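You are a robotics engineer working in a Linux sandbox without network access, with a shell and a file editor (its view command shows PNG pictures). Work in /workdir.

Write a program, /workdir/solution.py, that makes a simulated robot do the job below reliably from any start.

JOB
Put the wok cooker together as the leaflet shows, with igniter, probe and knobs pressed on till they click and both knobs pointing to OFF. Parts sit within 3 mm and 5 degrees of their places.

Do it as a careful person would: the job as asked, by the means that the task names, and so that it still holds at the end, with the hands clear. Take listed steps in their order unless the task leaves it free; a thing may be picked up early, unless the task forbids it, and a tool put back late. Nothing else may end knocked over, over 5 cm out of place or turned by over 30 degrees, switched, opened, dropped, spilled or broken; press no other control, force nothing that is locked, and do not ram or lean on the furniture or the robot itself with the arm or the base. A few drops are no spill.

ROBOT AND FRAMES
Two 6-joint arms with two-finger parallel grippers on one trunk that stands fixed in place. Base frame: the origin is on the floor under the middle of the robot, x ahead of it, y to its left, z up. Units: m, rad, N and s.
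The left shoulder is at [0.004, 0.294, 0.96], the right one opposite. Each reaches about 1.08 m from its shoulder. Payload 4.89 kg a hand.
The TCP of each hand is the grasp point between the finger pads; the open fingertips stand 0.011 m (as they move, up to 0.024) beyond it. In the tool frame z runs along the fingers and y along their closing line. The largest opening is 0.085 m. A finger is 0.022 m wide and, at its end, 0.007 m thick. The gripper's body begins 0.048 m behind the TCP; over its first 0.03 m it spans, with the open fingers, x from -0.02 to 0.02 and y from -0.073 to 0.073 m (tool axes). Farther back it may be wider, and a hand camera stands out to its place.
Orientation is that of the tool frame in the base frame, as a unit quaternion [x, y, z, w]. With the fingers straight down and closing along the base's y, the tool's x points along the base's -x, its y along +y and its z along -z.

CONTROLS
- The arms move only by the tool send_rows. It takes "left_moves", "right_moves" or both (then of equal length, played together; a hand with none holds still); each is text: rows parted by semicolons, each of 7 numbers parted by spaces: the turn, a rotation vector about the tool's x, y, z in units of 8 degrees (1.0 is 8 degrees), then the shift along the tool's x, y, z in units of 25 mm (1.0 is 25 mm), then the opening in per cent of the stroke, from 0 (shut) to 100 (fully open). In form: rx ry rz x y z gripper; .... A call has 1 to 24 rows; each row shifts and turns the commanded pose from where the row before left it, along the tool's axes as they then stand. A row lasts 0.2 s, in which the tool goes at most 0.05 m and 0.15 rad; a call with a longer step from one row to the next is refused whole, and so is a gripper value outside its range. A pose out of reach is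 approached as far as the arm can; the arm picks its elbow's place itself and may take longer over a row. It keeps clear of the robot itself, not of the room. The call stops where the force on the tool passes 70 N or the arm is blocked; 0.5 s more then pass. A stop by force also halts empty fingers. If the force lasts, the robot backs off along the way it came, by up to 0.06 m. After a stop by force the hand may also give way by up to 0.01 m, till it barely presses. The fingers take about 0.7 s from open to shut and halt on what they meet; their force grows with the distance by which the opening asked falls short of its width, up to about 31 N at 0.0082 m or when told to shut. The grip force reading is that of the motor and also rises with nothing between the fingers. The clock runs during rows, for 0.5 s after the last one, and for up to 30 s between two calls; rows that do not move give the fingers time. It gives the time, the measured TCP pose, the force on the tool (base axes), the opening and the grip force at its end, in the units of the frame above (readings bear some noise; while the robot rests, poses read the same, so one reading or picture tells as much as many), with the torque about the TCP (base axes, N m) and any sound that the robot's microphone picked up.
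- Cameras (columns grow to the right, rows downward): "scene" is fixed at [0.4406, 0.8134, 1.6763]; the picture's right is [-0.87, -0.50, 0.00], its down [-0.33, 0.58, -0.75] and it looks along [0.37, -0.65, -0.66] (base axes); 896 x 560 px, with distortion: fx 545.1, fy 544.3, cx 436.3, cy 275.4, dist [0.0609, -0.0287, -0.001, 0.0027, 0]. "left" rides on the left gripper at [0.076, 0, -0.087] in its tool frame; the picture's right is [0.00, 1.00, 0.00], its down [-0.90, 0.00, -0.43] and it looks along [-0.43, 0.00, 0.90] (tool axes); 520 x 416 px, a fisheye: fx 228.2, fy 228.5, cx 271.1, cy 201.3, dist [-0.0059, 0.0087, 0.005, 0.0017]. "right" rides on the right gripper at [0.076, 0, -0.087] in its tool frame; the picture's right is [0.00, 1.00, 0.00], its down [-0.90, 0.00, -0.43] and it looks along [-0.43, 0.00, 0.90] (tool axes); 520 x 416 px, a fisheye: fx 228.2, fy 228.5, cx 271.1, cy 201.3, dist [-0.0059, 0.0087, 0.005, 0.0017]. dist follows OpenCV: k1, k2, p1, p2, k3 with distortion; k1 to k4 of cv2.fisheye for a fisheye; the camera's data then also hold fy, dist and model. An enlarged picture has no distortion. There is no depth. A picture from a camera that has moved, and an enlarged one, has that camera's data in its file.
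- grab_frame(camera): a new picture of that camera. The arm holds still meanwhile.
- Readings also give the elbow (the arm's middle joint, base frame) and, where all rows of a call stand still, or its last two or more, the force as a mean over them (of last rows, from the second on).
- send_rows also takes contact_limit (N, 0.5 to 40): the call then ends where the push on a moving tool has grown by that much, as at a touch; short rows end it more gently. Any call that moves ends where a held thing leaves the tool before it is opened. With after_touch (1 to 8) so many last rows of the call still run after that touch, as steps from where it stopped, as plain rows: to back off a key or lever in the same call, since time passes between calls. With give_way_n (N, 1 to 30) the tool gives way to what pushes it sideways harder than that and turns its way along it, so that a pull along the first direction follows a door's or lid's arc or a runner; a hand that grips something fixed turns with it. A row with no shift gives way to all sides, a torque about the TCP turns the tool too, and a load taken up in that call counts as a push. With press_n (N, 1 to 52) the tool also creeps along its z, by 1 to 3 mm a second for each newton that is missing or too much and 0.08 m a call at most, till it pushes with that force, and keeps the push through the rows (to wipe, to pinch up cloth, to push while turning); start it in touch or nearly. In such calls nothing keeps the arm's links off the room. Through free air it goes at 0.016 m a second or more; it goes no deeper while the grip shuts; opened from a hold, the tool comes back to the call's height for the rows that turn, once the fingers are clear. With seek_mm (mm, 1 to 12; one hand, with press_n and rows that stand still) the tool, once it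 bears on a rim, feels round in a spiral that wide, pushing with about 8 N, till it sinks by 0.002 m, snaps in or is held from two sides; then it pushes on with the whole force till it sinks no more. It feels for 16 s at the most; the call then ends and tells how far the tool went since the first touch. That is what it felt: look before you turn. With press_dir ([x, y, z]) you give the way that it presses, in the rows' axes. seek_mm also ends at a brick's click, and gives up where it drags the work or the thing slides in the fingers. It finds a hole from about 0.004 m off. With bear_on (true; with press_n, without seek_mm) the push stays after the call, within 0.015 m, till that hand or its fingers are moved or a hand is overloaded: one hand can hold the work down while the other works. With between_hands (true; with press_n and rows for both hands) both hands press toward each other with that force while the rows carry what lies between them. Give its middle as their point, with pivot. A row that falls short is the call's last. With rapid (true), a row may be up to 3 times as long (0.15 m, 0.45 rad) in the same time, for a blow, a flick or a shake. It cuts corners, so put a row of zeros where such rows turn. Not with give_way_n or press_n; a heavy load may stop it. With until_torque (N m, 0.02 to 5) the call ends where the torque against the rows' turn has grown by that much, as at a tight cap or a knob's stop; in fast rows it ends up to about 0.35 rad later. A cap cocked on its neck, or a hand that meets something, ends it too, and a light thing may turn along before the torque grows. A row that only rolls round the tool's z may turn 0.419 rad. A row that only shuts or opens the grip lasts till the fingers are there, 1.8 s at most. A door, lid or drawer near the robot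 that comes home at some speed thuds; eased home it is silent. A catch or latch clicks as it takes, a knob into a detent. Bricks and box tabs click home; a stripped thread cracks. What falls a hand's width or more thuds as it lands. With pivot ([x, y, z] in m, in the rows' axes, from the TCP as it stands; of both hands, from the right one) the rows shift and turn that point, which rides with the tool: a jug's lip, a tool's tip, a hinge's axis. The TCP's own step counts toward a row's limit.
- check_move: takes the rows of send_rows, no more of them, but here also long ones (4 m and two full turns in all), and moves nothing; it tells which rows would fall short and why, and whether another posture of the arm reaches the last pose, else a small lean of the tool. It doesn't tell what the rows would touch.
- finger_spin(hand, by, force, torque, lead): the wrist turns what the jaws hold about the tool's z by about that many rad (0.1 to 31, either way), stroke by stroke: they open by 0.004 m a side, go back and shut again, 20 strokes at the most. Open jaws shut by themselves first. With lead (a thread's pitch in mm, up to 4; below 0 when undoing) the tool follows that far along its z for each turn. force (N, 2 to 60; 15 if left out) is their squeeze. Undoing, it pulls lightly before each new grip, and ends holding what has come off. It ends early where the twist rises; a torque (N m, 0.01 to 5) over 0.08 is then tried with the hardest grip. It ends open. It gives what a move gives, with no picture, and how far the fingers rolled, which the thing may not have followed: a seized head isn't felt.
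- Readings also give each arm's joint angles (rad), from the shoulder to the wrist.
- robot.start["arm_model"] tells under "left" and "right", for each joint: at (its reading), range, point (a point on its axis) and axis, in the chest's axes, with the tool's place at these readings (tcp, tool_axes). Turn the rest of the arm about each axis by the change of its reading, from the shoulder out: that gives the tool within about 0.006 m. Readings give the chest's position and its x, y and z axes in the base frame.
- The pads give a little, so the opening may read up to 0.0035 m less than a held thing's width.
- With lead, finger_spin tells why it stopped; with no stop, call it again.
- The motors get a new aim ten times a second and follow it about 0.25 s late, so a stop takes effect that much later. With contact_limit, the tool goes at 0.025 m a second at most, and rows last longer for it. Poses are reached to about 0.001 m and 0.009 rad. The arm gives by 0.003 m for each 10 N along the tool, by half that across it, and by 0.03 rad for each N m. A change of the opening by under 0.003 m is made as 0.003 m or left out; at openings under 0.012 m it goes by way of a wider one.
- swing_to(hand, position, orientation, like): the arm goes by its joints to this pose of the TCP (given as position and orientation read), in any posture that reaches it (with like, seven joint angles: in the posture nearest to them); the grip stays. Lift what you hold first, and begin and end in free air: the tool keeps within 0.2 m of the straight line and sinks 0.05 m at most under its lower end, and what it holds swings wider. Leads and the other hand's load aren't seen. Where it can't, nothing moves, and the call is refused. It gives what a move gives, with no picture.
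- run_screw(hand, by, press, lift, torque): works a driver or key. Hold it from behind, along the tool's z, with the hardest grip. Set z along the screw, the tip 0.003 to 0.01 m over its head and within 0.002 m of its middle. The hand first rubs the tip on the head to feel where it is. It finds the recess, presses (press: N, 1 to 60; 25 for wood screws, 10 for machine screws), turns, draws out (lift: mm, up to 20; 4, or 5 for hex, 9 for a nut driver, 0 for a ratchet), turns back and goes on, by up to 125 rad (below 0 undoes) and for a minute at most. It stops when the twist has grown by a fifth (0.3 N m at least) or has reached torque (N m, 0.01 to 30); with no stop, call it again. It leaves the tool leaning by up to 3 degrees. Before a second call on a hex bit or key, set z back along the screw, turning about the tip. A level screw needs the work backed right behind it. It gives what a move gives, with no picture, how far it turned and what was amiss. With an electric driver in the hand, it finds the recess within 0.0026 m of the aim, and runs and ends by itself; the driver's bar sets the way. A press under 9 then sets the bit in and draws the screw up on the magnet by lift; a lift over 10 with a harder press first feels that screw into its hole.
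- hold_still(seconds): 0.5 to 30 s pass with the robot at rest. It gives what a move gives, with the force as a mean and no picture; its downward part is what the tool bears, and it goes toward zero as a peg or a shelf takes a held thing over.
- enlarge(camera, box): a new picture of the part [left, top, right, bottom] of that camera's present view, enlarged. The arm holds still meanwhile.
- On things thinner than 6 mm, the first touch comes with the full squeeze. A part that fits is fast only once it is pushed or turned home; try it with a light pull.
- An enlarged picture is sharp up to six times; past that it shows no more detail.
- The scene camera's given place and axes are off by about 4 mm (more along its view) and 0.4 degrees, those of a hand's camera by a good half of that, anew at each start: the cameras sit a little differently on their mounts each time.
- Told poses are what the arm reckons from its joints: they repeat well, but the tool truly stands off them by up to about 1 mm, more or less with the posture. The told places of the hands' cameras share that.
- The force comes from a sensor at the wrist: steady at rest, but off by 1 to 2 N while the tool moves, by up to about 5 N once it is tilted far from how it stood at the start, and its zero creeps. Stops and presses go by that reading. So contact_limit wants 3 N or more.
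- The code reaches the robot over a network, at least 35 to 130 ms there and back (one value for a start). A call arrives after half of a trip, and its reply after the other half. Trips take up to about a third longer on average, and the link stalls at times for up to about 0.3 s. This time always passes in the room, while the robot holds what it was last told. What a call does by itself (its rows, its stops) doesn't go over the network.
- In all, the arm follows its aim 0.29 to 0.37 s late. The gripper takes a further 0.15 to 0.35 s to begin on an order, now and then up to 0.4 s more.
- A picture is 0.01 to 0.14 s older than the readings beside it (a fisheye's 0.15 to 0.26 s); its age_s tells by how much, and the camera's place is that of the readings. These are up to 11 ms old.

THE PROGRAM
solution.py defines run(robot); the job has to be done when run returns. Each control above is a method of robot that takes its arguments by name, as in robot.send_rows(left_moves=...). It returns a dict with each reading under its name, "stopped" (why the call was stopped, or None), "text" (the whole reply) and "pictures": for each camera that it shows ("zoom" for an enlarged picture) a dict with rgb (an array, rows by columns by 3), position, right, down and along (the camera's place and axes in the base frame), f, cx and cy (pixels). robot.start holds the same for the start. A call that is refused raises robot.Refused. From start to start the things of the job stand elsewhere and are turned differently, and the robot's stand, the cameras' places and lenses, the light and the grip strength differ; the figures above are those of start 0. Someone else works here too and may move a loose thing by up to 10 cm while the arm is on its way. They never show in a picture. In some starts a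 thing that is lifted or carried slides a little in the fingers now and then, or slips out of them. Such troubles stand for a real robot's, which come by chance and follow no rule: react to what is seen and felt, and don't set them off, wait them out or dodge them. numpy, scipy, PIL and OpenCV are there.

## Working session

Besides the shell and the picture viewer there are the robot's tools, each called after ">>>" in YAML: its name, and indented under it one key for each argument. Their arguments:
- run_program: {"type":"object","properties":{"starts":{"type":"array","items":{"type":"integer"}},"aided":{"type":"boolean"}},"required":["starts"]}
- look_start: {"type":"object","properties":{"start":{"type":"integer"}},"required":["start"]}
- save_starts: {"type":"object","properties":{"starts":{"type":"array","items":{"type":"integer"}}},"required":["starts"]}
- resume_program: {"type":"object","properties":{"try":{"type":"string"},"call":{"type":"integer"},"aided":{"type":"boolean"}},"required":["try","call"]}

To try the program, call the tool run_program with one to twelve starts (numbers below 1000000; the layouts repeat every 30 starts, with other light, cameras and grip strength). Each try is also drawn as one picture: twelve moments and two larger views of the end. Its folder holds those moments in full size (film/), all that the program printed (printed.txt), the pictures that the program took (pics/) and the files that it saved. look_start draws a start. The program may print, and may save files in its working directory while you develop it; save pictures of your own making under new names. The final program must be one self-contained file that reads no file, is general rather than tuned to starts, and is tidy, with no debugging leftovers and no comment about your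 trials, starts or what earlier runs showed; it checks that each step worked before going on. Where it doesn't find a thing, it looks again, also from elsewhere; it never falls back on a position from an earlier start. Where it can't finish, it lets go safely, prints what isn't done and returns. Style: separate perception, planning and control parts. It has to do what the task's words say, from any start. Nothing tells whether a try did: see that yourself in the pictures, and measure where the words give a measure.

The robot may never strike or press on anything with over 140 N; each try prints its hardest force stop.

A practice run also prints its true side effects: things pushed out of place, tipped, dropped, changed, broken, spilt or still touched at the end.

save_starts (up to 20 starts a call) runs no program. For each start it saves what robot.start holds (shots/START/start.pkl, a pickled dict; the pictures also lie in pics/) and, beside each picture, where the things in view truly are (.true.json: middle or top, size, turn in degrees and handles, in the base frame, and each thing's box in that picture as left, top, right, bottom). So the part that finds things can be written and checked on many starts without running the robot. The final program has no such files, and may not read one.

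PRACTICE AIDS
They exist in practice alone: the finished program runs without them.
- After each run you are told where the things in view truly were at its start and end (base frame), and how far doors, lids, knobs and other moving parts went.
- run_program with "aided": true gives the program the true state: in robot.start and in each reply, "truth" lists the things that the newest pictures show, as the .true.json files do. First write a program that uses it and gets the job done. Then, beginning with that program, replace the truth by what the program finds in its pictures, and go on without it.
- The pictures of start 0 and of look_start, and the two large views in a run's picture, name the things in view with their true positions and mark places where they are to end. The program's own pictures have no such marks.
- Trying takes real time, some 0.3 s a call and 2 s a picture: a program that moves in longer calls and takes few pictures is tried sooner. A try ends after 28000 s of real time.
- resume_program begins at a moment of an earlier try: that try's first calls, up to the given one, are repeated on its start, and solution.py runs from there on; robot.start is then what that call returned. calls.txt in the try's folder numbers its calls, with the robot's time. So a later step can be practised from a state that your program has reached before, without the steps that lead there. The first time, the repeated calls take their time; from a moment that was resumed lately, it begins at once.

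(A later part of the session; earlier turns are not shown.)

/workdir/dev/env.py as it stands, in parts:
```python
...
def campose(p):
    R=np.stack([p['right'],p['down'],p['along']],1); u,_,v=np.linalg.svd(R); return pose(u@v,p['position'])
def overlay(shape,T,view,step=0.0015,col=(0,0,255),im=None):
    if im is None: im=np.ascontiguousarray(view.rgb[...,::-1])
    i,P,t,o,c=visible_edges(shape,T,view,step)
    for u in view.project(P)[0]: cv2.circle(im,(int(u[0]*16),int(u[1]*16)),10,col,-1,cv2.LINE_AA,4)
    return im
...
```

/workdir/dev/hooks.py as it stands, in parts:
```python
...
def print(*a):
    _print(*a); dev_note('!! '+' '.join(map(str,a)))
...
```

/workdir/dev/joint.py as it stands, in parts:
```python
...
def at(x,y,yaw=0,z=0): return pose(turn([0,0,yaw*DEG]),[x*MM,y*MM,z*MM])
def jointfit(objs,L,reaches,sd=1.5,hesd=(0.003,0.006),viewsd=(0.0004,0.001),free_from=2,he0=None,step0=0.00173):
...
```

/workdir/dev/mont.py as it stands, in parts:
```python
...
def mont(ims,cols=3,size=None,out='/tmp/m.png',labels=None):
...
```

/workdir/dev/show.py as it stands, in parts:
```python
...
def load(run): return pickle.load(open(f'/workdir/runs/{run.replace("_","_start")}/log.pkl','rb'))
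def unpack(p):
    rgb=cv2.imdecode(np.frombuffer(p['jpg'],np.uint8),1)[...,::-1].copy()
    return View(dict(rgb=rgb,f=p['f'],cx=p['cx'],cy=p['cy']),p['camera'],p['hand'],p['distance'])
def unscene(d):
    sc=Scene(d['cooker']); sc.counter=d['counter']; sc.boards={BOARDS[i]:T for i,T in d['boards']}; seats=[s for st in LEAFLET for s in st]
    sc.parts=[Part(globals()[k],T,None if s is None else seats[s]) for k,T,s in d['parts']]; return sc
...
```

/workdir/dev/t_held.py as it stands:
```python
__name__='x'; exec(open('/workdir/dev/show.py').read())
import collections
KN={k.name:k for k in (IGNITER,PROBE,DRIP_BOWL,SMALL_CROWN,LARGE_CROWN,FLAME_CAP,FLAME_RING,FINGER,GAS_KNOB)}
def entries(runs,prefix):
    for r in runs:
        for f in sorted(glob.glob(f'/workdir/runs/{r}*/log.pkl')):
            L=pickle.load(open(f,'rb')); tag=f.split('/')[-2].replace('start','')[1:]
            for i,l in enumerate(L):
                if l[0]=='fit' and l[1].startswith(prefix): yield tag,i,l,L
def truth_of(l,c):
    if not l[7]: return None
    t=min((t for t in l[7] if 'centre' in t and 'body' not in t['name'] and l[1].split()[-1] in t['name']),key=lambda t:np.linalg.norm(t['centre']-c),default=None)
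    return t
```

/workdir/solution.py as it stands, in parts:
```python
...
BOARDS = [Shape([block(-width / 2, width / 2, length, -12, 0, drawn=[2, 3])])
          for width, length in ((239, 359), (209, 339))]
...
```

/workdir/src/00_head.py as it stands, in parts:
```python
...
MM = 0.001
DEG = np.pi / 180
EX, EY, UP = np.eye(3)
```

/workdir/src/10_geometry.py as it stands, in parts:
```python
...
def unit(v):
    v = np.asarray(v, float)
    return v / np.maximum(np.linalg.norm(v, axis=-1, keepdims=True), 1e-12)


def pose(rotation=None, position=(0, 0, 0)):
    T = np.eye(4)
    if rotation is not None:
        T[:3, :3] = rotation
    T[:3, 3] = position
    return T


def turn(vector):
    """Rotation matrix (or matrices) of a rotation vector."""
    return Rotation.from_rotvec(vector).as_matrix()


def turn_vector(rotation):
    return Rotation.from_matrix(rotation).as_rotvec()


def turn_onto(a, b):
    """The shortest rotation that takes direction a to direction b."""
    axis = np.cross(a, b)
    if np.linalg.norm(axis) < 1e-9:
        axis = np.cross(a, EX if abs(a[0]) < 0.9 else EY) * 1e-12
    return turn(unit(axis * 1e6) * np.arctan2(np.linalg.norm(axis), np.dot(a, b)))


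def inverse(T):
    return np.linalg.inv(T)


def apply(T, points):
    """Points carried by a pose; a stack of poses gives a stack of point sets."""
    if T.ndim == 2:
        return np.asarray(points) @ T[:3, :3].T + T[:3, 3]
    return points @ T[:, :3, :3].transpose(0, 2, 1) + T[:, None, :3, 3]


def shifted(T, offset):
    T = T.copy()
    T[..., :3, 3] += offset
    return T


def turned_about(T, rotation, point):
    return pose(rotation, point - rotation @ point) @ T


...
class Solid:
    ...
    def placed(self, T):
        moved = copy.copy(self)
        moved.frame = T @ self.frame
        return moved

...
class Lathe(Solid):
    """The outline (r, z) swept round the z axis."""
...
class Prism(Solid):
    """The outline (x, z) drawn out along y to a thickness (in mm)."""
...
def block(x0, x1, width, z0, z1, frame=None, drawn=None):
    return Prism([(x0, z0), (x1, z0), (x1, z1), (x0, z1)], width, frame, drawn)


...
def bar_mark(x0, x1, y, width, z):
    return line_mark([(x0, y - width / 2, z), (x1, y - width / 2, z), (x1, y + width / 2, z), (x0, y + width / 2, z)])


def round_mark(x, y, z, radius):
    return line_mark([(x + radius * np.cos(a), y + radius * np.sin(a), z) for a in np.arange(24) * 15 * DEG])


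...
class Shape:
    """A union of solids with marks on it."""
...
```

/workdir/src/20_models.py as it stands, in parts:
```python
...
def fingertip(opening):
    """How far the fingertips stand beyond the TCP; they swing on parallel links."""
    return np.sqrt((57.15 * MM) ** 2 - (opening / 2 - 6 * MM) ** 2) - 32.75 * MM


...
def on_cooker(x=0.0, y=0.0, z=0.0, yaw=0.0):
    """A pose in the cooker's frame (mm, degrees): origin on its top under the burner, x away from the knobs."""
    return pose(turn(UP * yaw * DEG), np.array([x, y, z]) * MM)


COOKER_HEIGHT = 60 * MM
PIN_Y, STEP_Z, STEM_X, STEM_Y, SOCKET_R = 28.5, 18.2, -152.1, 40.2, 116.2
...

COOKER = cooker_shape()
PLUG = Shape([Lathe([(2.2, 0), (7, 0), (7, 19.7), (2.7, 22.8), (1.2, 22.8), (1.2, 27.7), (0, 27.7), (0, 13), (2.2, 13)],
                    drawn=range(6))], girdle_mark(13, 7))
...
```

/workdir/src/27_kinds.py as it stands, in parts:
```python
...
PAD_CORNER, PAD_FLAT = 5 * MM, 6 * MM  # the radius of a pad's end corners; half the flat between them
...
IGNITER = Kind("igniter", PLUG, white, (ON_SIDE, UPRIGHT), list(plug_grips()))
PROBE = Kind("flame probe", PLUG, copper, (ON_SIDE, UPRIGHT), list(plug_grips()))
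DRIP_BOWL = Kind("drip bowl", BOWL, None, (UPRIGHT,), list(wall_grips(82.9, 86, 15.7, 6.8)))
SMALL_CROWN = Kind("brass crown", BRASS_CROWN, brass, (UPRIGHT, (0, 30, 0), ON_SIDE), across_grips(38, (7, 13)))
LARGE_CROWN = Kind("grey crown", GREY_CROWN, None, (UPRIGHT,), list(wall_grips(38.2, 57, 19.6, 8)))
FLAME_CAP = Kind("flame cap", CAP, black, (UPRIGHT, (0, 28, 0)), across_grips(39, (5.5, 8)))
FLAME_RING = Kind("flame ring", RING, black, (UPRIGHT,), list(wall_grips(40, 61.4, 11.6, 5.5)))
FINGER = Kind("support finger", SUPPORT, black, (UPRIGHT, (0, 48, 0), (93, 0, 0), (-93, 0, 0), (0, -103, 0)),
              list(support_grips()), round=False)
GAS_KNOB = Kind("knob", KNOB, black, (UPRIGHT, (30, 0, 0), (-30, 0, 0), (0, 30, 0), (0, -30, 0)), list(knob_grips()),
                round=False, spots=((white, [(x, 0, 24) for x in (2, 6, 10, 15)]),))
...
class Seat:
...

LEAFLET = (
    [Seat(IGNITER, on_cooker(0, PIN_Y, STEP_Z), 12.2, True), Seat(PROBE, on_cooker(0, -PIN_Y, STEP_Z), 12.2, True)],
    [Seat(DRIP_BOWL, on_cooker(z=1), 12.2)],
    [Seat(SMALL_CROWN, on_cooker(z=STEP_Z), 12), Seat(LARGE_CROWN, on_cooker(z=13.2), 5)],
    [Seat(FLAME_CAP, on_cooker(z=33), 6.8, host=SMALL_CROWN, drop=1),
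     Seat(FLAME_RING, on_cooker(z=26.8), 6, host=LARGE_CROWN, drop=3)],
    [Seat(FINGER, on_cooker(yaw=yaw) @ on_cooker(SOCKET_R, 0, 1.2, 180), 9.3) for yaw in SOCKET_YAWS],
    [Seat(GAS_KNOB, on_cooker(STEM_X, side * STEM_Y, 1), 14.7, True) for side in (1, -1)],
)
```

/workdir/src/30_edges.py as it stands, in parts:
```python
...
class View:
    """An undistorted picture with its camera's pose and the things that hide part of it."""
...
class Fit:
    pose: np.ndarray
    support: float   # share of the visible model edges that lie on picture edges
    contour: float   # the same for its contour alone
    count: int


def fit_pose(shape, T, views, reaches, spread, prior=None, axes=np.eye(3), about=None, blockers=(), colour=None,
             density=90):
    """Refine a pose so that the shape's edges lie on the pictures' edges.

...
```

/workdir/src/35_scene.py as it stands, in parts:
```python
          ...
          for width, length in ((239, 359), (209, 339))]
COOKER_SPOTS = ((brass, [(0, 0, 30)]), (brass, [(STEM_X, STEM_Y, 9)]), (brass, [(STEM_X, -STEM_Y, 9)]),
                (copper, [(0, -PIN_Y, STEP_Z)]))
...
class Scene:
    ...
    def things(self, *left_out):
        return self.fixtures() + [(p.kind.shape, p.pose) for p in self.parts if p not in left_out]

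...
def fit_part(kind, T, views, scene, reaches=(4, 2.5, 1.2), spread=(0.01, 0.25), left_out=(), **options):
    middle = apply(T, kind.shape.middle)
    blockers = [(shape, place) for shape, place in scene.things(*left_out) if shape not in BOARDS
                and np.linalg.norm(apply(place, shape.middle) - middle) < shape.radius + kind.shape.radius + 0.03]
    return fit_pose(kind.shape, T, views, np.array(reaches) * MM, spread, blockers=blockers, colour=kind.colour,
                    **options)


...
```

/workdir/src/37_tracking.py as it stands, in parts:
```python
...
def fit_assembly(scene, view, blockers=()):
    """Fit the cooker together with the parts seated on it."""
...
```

View /tmp/m.png

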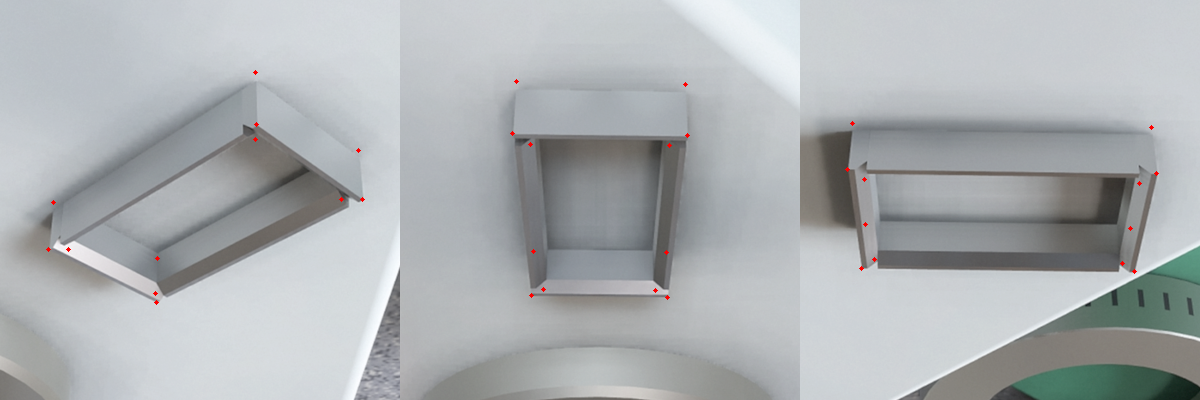

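```bash
cd /workdir; cat > dev/fit_body2.py <<'E'
exec(open('/workdir/dev/joint.py').read())
L=pickle.load(open('/workdir/runs/005_start0/log.pkl','rb'))
def body2(R1,h1,R2,h2,rb,hb,py,rp,hp,rpad,sr,sl,sw,sh,t,zc,tf,kx,ky,rk,hk,m0,m1,mw,c1,c2,cb):
    S=[block(-178,121,249,-60,0,drawn=[]),
       Lathe([(0,0),(R1,0),(R1,h1-c1),(R1-c1,h1),(R2,h1),(R2,h2-c2),(R2-c2,h2),(rb,h2),(rb,hb-cb),(rb-cb,hb),(0,hb)])]
    M=[]
    for s in (-1,1):
        S.append(Lathe([(0,h2),(rp,h2),(rp,hp-.7),(rp-.7,hp),(0,hp)],at(0,s*py),drawn=[1,2]))
        S.append(Lathe([(0,0),(rk,0),(rk,hk-.9),(rk-.9,hk),(0,hk)],at(kx,s*ky),drawn=[1,2]))
        M+=round_mark(0,s*py,h2,rpad)+bar_mark(m0,m1,s*ky,mw,0.2)
    for a in (135,):
        for q,(d,l) in enumerate(((sl/2,sw),(sw/2,sl))*2):
            S.append(Prism([(d-t,0),(d,0),(d,sh),(d-tf,sh),(d-t,zc)],l,at(0,0,a)@at(sr,0,90*q),drawn=[0,1,2,4]))
    return Shape(S,M)
par=dict(R1=50,h1=12,R2=37.5,h2=17,rb=11,hb=29,py=28.5,rp=2.1,hp=29.2,rpad=6,sr=116.2,sl=51.2,sw=27.1,sh=9.3,t=3,zc=6,tf=.6,kx=-152.1,ky=40.2,rk=3,hk=14.5,m0=-131.4,m1=-124.4,mw=3,c1=2,c2=2,cb=1.5)
v=View(L[1]['pic'],campose(L[1]['pic'])); sh=body2(**par)
T=fit_pose(sh,pose(turn([0,0,-0.9*DEG]),[0.862,0.038,0.9615]),[v],np.array([8,5,3,2,1])*MM,(0.01,0.02),density=500).pose
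o=dict(fn=body2,par=par,fixed=['tf'],T=T,idx=list(range(13)),psd=[.005]*3+[.003,.003,.02],sd=1.0,step=.0011)
he,ve,views=jointfit([o],L,(.005,.004,.003,.002,.0015,.001,.001,.0007,.0006,.0005,.0005),free_from=4)
print({k:round(float(x),2) for k,x in par.items()}); print(o['T'][:3,3],(he*1000).round(1))
sh=body2(**par); mont([overlay(sh,o['T'],views[i],0.002) for i in (7,9,11,4,6,8)],3,450)
E
python3 dev/fit_body2.py
```

```text
{'R1': 49.87, 'h1': 11.94, 'R2': 37.42, 'h2': 17.0, 'rb': 10.97, 'hb': 28.88, 'py': 28.46, 'rp': 2.15, 'hp': 28.78, 'rpad': 6.03, 'sr': 115.9, 'sl': 51.22, 'sw': 27.2, 'sh': 8.95, 't': 3.06, 'zc': 6.96, 'tf': 0.6, 'kx': -151.82, 'ky': 39.96, 'rk': 2.95, 'hk': 14.03, 'm0': -131.35, 'm1': -124.32, 'mw': 3.03, 'c1': 2.03, 'c2': 2.05, 'cb': 1.52}
[0.86164633 0.0380291  0.96230665] [-1.3 -0.   3.7 -1.  -0.8 -0.7  0.   0.   0.   0.   0.   0. ]
```

View /tmp/m.png

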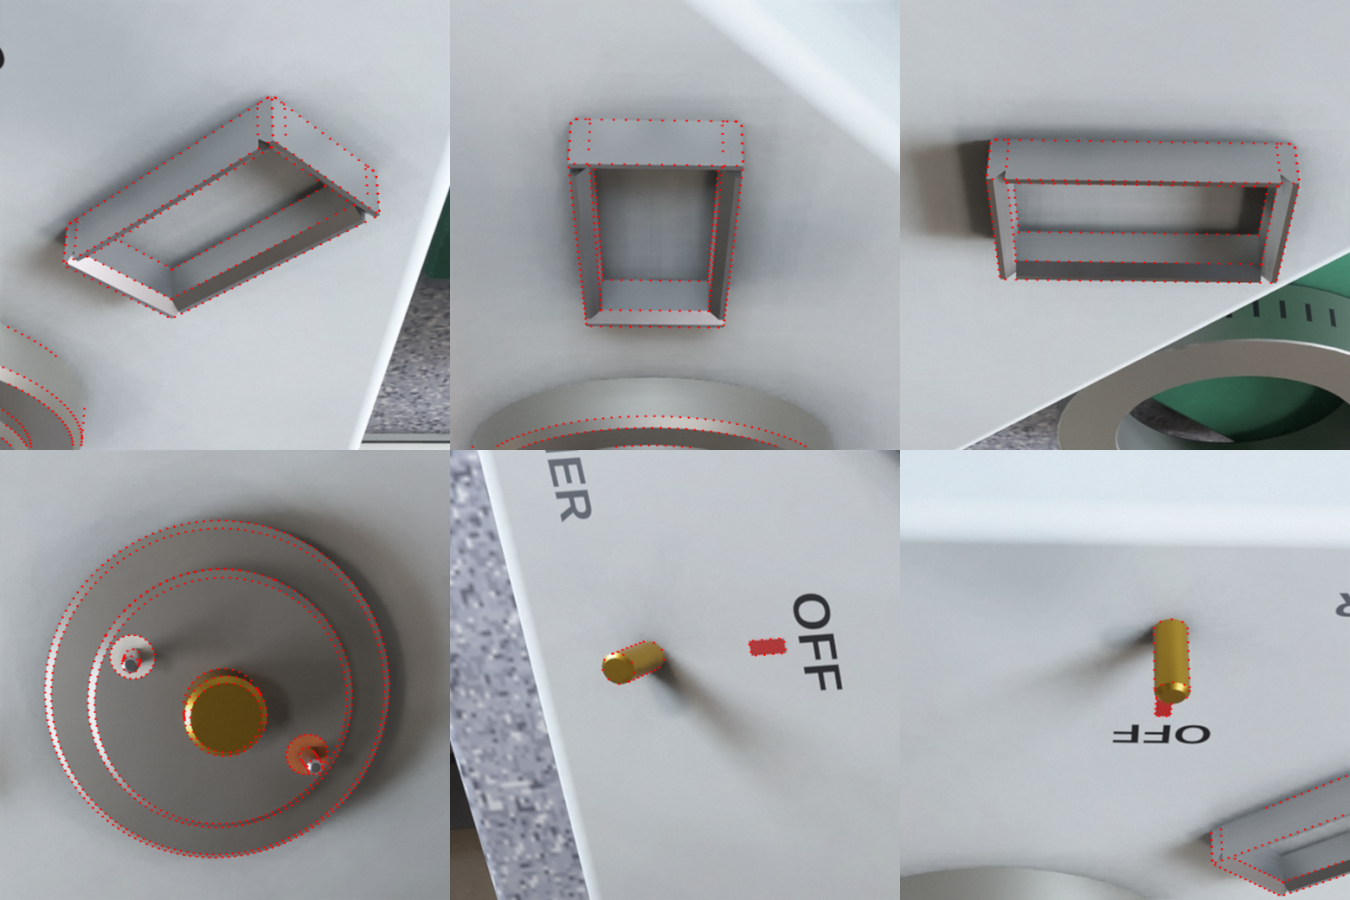

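```bash
cd /workdir; python3 - <<'E'
p='/workdir/src/20_models.py'; s=open(p).read()
a=s.index('COOKER_HEIGHT = '); b=s.index('COOKER = cooker_shape()')
s=s[:a]+'''COOKER_HEIGHT = 62 * MM
PIN_Y, STEP_Z, STEM_X, STEM_Y, SOCKET_R = 28.5, 17, -152, 40, 116
SOCKET_YAWS = (45, -45, 135, -135)


def cooker_shape():
    solids = [block(-178, 121, 249, -62, 0, drawn=[]),
              Lathe([(0, 0), (50, 0), (50, 10), (48, 12), (37.5, 12), (37.5, STEP_Z - 2), (35.5, STEP_Z),
                     (11, STEP_Z), (11, 27.5), (9.5, 29), (0, 29)])]
    marks = []
    for s in (-1, 1):
        solids += [Lathe([(0, STEP_Z), (2.1, STEP_Z), (2.1, 28.2), (1.4, 28.9), (0, 28.9)],
                         on_cooker(0, s * PIN_Y), drawn=[1, 2]),
                   Lathe([(0, 0), (3, 0), (3, 13.1), (2.1, 14), (0, 14)], on_cooker(STEM_X, s * STEM_Y), drawn=[1, 2])]
        marks += round_mark(0, s * PIN_Y, STEP_Z, 6) + bar_mark(-131.5, -124.5, s * STEM_Y, 3, 0.2)
    for yaw in SOCKET_YAWS:
        frame = on_cooker(yaw=yaw) @ on_cooker(SOCKET_R)
        solids.append(block(-25.6, 25.6, 27.2, 0, 7, frame, drawn=[0, 1]))
        rims = bar_mark(-25.6, 25.6, 0, 27.2, 9) + bar_mark(-22.6, 22.6, 0, 21.2, 7)
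        marks += [(apply(frame, a), apply(frame, b), normal) for a, b, normal in rims]
    return Shape(solids, marks)


'''+s[b:]
open(p,'w').write(s)
p='/workdir/src/27_kinds.py'; s=open(p).read()
a=s.index('LEAFLET = (')
s=s[:a]+'''LEAFLET = (
    [Seat(IGNITER, on_cooker(0, PIN_Y, STEP_Z), 12, True), Seat(PROBE, on_cooker(0, -PIN_Y, STEP_Z), 12, True)],
    [Seat(DRIP_BOWL, on_cooker(), 12)],
    [Seat(SMALL_CROWN, on_cooker(z=STEP_Z), 12), Seat(LARGE_CROWN, on_cooker(z=12), 5)],
    [Seat(FLAME_CAP, on_cooker(z=32), 6.8, host=SMALL_CROWN, drop=1),
     Seat(FLAME_RING, on_cooker(z=25.6), 6, host=LARGE_CROWN, drop=3)],
    [Seat(FINGER, on_cooker(yaw=yaw) @ on_cooker(SOCKET_R, yaw=180), 9) for yaw in SOCKET_YAWS],
    [Seat(GAS_KNOB, on_cooker(STEM_X, side * STEM_Y), 14, True) for side in (1, -1)],
)
'''
open(p,'w').write(s)
p='/workdir/src/35_scene.py'; s=open(p).read()
s=s.replace("(brass, [(0, 0, 30)]), (brass, [(STEM_X, STEM_Y, 9)]), (brass, [(STEM_X, -STEM_Y, 9)])","(brass, [(0, 0, 29)]), (brass, [(STEM_X, STEM_Y, 8)]), (brass, [(STEM_X, -STEM_Y, 8)])")
open(p,'w').write(s)
E
cat > dev/t_ck.py <<'E'
exec(open('/workdir/dev/t_held.py').read()); exec(open('/workdir/dev/truth.py').read())
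def err(T,b):
    c=apply(T,np.array([-16.8*MM,0,0])); return np.append((c[:2]-b['centre'][:2])*1000,[(T[2,3]-.962)*1000,(np.degrees(np.arctan2(T[1,0],T[0,0]))-b['yaw']-90+180)%360-180]).round(1)
for tag,i,l,L in entries(['008'],'cooker'):
    b=[t for t in l[7] if 'body' in t['name']][0]; vs=[unpack(p) for p in l[5]]
    f=fit_pose(COOKER,l[3],vs,np.array([6,3,2,1])*MM,(0.02,(0.002,0.002,0.1)),density=200); print(tag,'survey',err(f.pose,b),round(f.support,2))
    for j,m in enumerate(L):
        if m[0]=='fit' and m[1]=='assembly' and j%3==0:
            sc=unscene(m[6]); sc.cooker=f.pose; h=L[j-1]; a=fit_assembly(sc,unpack(m[5][0]),[(globals()[h[2]],h[3])]); print('   ',h[1][5:],err(a.pose,b),f'{a.support:.2f} n{a.count}')
E
python3 dev/t_ck.py
```

```text
08_1 survey [-0.4 -0.7 -0.6 -0.1] 0.58
    flame probe [-0.7  0.1  0.2 -0.1] 0.58 n754
    brass crown [ 1.  -1.1 -0.8 -0.4] 0.50 n618
    flame ring [-0.1 -0.5 -0.5 -0.4] 0.51 n745
    knob [-0.4 -1.4  0.  -0.5] 0.51 n85
    knob [-0.1 -1.4  0.  -0.5] 0.51 n79
08_2 survey [-1.4 -1.1 -1.  -0.3] 0.57
    flame probe [-0.6  0.2 -0.4  0. ] 0.65 n543
    flame probe [-1.   0.1 -0.5 -0.3] 0.53 n554
    flame probe [-0.6  0.1 -0.2  0. ] 0.66 n559
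    grey crown [-0.2  0.4 -2.  -0.2] 0.48 n614
    flame ring [-0.1 -0.3 -1.  -0.2] 0.50 n785
    knob [-0.5 -1.2 -0.8 -0.2] 0.37 n80
    knob [-0.1 -1.1 -0.9 -0.2] 0.36 n82
08_29 survey [-0.7 -0.7 -0.9 -0.1] 0.6
    flame ring [-0.9  0.  -0.2 -0.2] 0.50 n791
    knob [-0.5 -0.6 -0.6  0. ] 0.62 n89
    knob [-0.5 -0.5 -0.5 -0. ] 0.60 n89
08_5 survey [-0.2  1.1 -0.9 -0.2] 0.63
    flame probe [-0.7 -0.5  0.9 -0.2] 0.67 n535
    brass crown [-0.1 -0.3 -0.5 -0.3] 0.57 n761
    support finger [-0.4 -0.2 -2.6 -0.7] 0.46 n518
    knob [-0.4 -0.4 -0.4 -0.7] 0.55 n84
    knob [-0.3 -0.5 -0.5 -0.7] 0.51 n80
```

```bash
cd /workdir; cat > src/37_tracking.py <<'E'
def nearest_equivalent(kind, T, like):
    """The pose T, for a round part spun about its axis to come nearest to another pose."""
    return pose(turn_onto(like[:3, 2], T[:3, 2]) @ like[:3, :3], T[:3, 3]) if kind.round else T


def mismatch(kind, A, B):
    """By how far and by what angle two poses of a part differ."""
    A = nearest_equivalent(kind, A, B)
    return (np.linalg.norm(apply(A, kind.shape.middle) - apply(B, kind.shape.middle)),
            np.linalg.norm(turn_vector(A[:3, :3] @ B[:3, :3].T)))


def best_fit(fits):
    return max(fits, key=lambda fit: fit.quality)


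def refit_resting(scene, part, views):
    """Fit a part that is expected to rest about where it was last seen."""
    axis = abs(part.pose[2, 2])
    lean = 0.01 if axis > 0.998 or part.kind.shape is PLUG and axis < 0.1 else 0.05
    spread = ((6 * MM, 6 * MM, 0.7 * MM), (lean, lean, 0.15))
    return best_fit(fit_part(part.kind, shifted(part.pose, np.array(offset) * MM), views, scene, (3, 2, 1.2, 0.8),
                             spread, [part], prior=part.pose, density=140)
                    for offset in ((0, 0, 0), (3, 0, 0), (-3, 0, 0), (0, 3, 0), (0, -3, 0)))


def tip_settled(scene, part, views):
    """The pose of a lying plug, or that pose end for end if its seam and tip then fit the views better."""
    axis = part.pose[:3, 2]
    flipped = turned_about(part.pose, turn(np.pi * unit(UP - axis[2] * axis)), apply(part.pose, 10 * MM * UP))
    lean = 0.002 if abs(axis[2]) < 0.05 else 0.1
    return best_fit(fit_part(part.kind, shifted(T, axis * slide * MM), views, scene, (2.5, 1.5, 0.8),
                             (4 * MM, (lean, lean, 0.1)), [part], density=140)
                    for T in (part.pose, flipped) for slide in (-2, 0, 2)).pose


def fit_held(kind, held, view):
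    """Fit a part in the hand, where it may have slid between the pads; held is its expected pose in the tool frame."""
    tool, opening = view.hand
    pads = np.array([0, 0, fingertip(opening) - PAD_CORNER])
    sag = 0.05 if kind.shape.radius > 0.055 and kind.round else 0.01  # a ring gripped by its wall hangs a little
    down = unit(-tool[2, :3] * [1, 0, 1])

    def fit_from(drop, aside, swing, slide, play):
        offset = (drop * down + aside * np.cross(EY, down)) * MM
        start = tool @ shifted(turned_about(held, turn(EY * swing * DEG), pads), offset)
        return fit_pose(kind.shape, start, [view], np.array([2.5, 1.6, 1, 0.7]) * MM,
                        ((slide, 0.4 * MM, slide), (sag, play, 0.015)), axes=tool[:3, :3],
                        about=apply(inverse(held), pads), density=140)

    firm = fit_from(0, 0, 0, 0.7 * MM, 0.02)
    slid = best_fit(fit_from(*start, 2 * MM, 0.07)
                    for start in [(drop, 0, swing) for drop in (-3, 0, 4, 8) for swing in (0, -8, 8, -18, 18)]
                    + [(0, aside, 0) for aside in (-4, 4)])
    return slid if slid.quality > 1.1 * firm.quality + 0.05 else firm


def fit_assembly(scene, views, place, left_out=()):
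    """Fit the cooker, with the parts that are seated close to a place; the other parts may hide some of it."""
    solids, blockers = list(COOKER.solids), []
    for part in scene.parts:
        if part.seat and part not in left_out and np.linalg.norm(part.pose[:2, 3] - place[:2]) < 0.04:
            solids += [solid.placed(part.seat.place) for solid in part.kind.shape.solids]
        elif np.linalg.norm(part.middle - scene.middle) < 0.25:
            blockers.append((part.kind.shape, part.pose))
    spread = ((2.5 * MM, 2.5 * MM, 0.6 * MM), (0.003, 0.003, 0.006))
    return fit_pose(Shape(solids, COOKER.marks), scene.cooker, views, np.array([4, 2.5, 1.5, 0.8]) * MM, spread,
                    about=apply(inverse(scene.cooker), place), blockers=blockers, density=600)


def fit_seated(scene, part, target, views):
    """Fit a part that should sit at the target."""
    blockers = [thing for thing in scene.things(part) if thing[0] not in BOARDS]
    return fit_pose(part.kind.shape, target, views, np.array([3, 2, 1.2, 0.8]) * MM, (2 * MM, 0.06),
                    blockers=blockers, density=160)
E
python3 - <<'E'
p='/workdir/src/30_edges.py'; s=open(p).read()
s=s.replace('''    contour: float   # the same for its contour alone
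    count: int
''','''    contour: float   # the same for its contour alone
    count: int

    @property
    def quality(self):
        return self.support + self.contour
''')
open(p,'w').write(s)
E
cat > dev/t_slide.py <<'E'
exec(open('/workdir/dev/t_held.py').read())
res=collections.defaultdict(list); t0=time.time(); n=0
for tag,i,l,L in entries(sys.argv[1:],'held'):
    kind=KN[l[1][5:]]; v=unpack(l[5][0]); tool=v.hand[0]; held=inverse(tool)@l[4]
    if len(res[kind.name])>=8: continue
    f=fit_held(kind,held,v); n+=1; base=nearest_equivalent(kind,f.pose,l[4]); h0=inverse(tool)@base; pads=np.array([0,0,fingertip(v.hand[1])-PAD_CORNER]); down=unit(-tool[2,:3]*[1,0,1]); e=[]
    for d,sw in ((2,0),(5,0),(0,6),(3,-12)):
        g=fit_held(kind,turned_about(shifted(h0,-down*d*MM),turn(-EY*sw*DEG),pads),v); n+=1; G=nearest_equivalent(kind,g.pose,base)
        e.append(f"{np.linalg.norm((G-base)[:2,3])*1000:.1f}/{(G-base)[2,3]*1000:.0f}/{np.degrees(mismatch(kind,G,base)[1]):.0f}")
    res[kind.name].append(f"{tag} {i} q{f.quality:.2f} mv {np.linalg.norm((base-l[4])[:2,3])*1000:.1f}/{(base-l[4])[2,3]*1000:.1f}/{np.degrees(mismatch(kind,base,l[4])[1]):.1f} | "+'  '.join(e))
for k,r in res.items():
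    print(k); print('\n'.join('   '+x for x in r[:8 if 'supp' in k else 4]))
print((time.time()-t0)/n)
E
python3 dev/t_slide.py 008
```

```text
flame probe
   08_1 32 q1.51 mv 0.1/0.5/0.2 | 0.3/0/0  0.3/0/1  0.1/0/1  0.1/0/1
   08_1 46 q1.37 mv 0.9/-0.3/0.4 | 0.7/1/1  0.5/1/1  0.7/1/0  0.6/1/0
   08_1 60 q1.47 mv 3.3/3.5/0.8 | 0.7/1/1  0.0/-0/0  0.6/1/0  0.6/1/0
   08_1 73 q1.45 mv 1.1/-0.2/0.2 | 0.8/1/0  0.6/1/0  0.6/1/0  0.4/1/0
drip bowl
   08_1 87 q1.17 mv 3.0/-3.0/1.6 | 0.3/1/1  0.8/2/1  0.1/-0/0  0.1/-0/0
   08_2 133 q0.98 mv 0.3/-0.9/0.6 | 0.1/1/1  0.1/0/0  0.1/-0/0  0.2/-0/0
   08_29 55 q1.14 mv 0.7/-0.8/0.7 | 0.3/1/1  0.7/2/1  0.6/-0/2  0.1/0/0
   08_5 129 q1.12 mv 0.5/-2.0/1.4 | 0.2/1/1  0.2/-1/0  0.1/0/0  0.1/-0/0
grey crown
   08_1 105 q1.24 mv 1.2/-0.5/0.1 | 0.2/0/0  0.0/0/0  0.2/0/1  0.0/-0/0
   08_2 161 q1.29 mv 0.6/0.2/0.2 | 0.3/0/0  0.2/0/0  0.2/0/1  0.2/0/0
   08_29 84 q1.31 mv 0.2/-0.1/0.1 | 0.4/1/0  0.1/0/0  0.3/-0/1  0.3/0/0
   08_5 157 q1.36 mv 0.4/0.5/0.3 | 0.2/0/0  0.1/0/0  0.2/0/0  0.1/0/0
brass crown
   08_1 119 q1.25 mv 0.3/-0.4/0.5 | 0.1/0/0  0.0/0/0  0.2/-0/1  0.0/0/0
   08_2 147 q1.49 mv 0.6/-0.0/0.1 | 0.2/0/0  0.1/-0/0  0.1/-0/0  0.0/-0/0
   08_29 69 q1.41 mv 0.0/0.3/0.0 | 0.2/0/0  0.1/0/0  0.1/-0/0  0.2/0/0
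   08_5 143 q1.56 mv 0.4/0.2/0.1 | 0.2/0/0  0.1/-0/0  0.2/-0/0  0.0/-0/0
flame ring
   08_1 134 q1.36 mv 1.1/-0.6/0.3 | 0.1/0/0  0.1/-0/0  0.1/0/0  0.1/0/0
   08_2 176 q1.48 mv 0.7/-0.8/0.5 | 0.0/0/1  0.1/-0/0  0.0/0/0  0.1/0/0
   08_29 98 q1.51 mv 0.7/-0.2/0.5 | 0.1/0/0  0.0/-0/0  0.1/-0/1  0.0/0/0
   08_5 171 q1.49 mv 1.2/-0.2/0.5 | 0.1/0/0  0.0/0/0  0.1/0/0  0.1/0/0
flame cap
   08_1 148 q1.67 mv 0.5/-0.4/0.9 | 0.5/0/0  0.1/-0/0  0.1/-0/0  0.2/-0/0
   08_2 190 q1.56 mv 0.3/0.1/0.3 | 0.5/0/0  0.1/-0/0  0.2/-0/0  0.2/-0/0
   08_29 112 q1.41 mv 0.6/-0.1/0.1 | 0.3/1/0  0.2/-0/0  1.1/-0/6  0.1/0/0
   08_29 115 q1.56 mv 0.1/-0.3/0.3 | 0.1/1/0  0.2/-0/1  1.3/-1/6  0.3/-1/1
support finger
   08_1 163 q1.53 mv 0.4/0.1/0.6 | 0.4/1/0  0.5/-1/1  0.1/0/0  0.4/-0/1
   08_1 180 q1.50 mv 0.8/-0.2/0.4 | 0.9/0/1  0.8/5/1  0.9/0/1  2.0/-0/3
   08_1 195 q1.39 mv 0.4/-0.1/0.3 | 3.9/0/5  0.3/5/0  4.1/-1/8  3.5/0/4
   08_1 211 q1.34 mv 0.4/0.1/0.1 | 0.1/2/0  0.0/1/0  0.0/0/0  0.0/-1/0
   08_2 205 q1.55 mv 0.6/0.0/0.9 | 0.6/2/0  0.4/1/0  0.2/0/0  0.3/0/0
   08_2 219 q1.53 mv 0.3/0.1/0.4 | 0.2/2/1  0.4/0/0  0.3/0/0  0.4/0/0
   08_2 235 q1.41 mv 0.4/0.1/0.3 | 0.4/2/1  0.9/-3/5  0.1/-0/0  0.2/-1/1
   08_2 238 q1.20 mv 0.1/-0.1/0.7 | 0.2/-4/1  0.3/-5/1  4.2/2/6  0.8/-3/4
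knob
   08_1 231 q1.53 mv 0.9/-0.3/0.9 | 0.6/2/1  0.2/-0/3  0.7/-0/5  0.2/-0/3
   08_1 246 q1.61 mv 0.2/-0.8/0.5 | 0.5/2/0  0.4/-0/3  0.7/-0/5  0.2/-0/0
   08_1 260 q1.58 mv 0.2/-0.1/0.5 | 0.7/2/1  0.4/0/3  0.6/0/4  0.5/0/3
   08_1 274 q1.60 mv 0.3/-0.3/0.8 | 0.7/2/0  0.0/-0/1  0.6/-0/4  0.0/-0/1
0.19491360187530518
```

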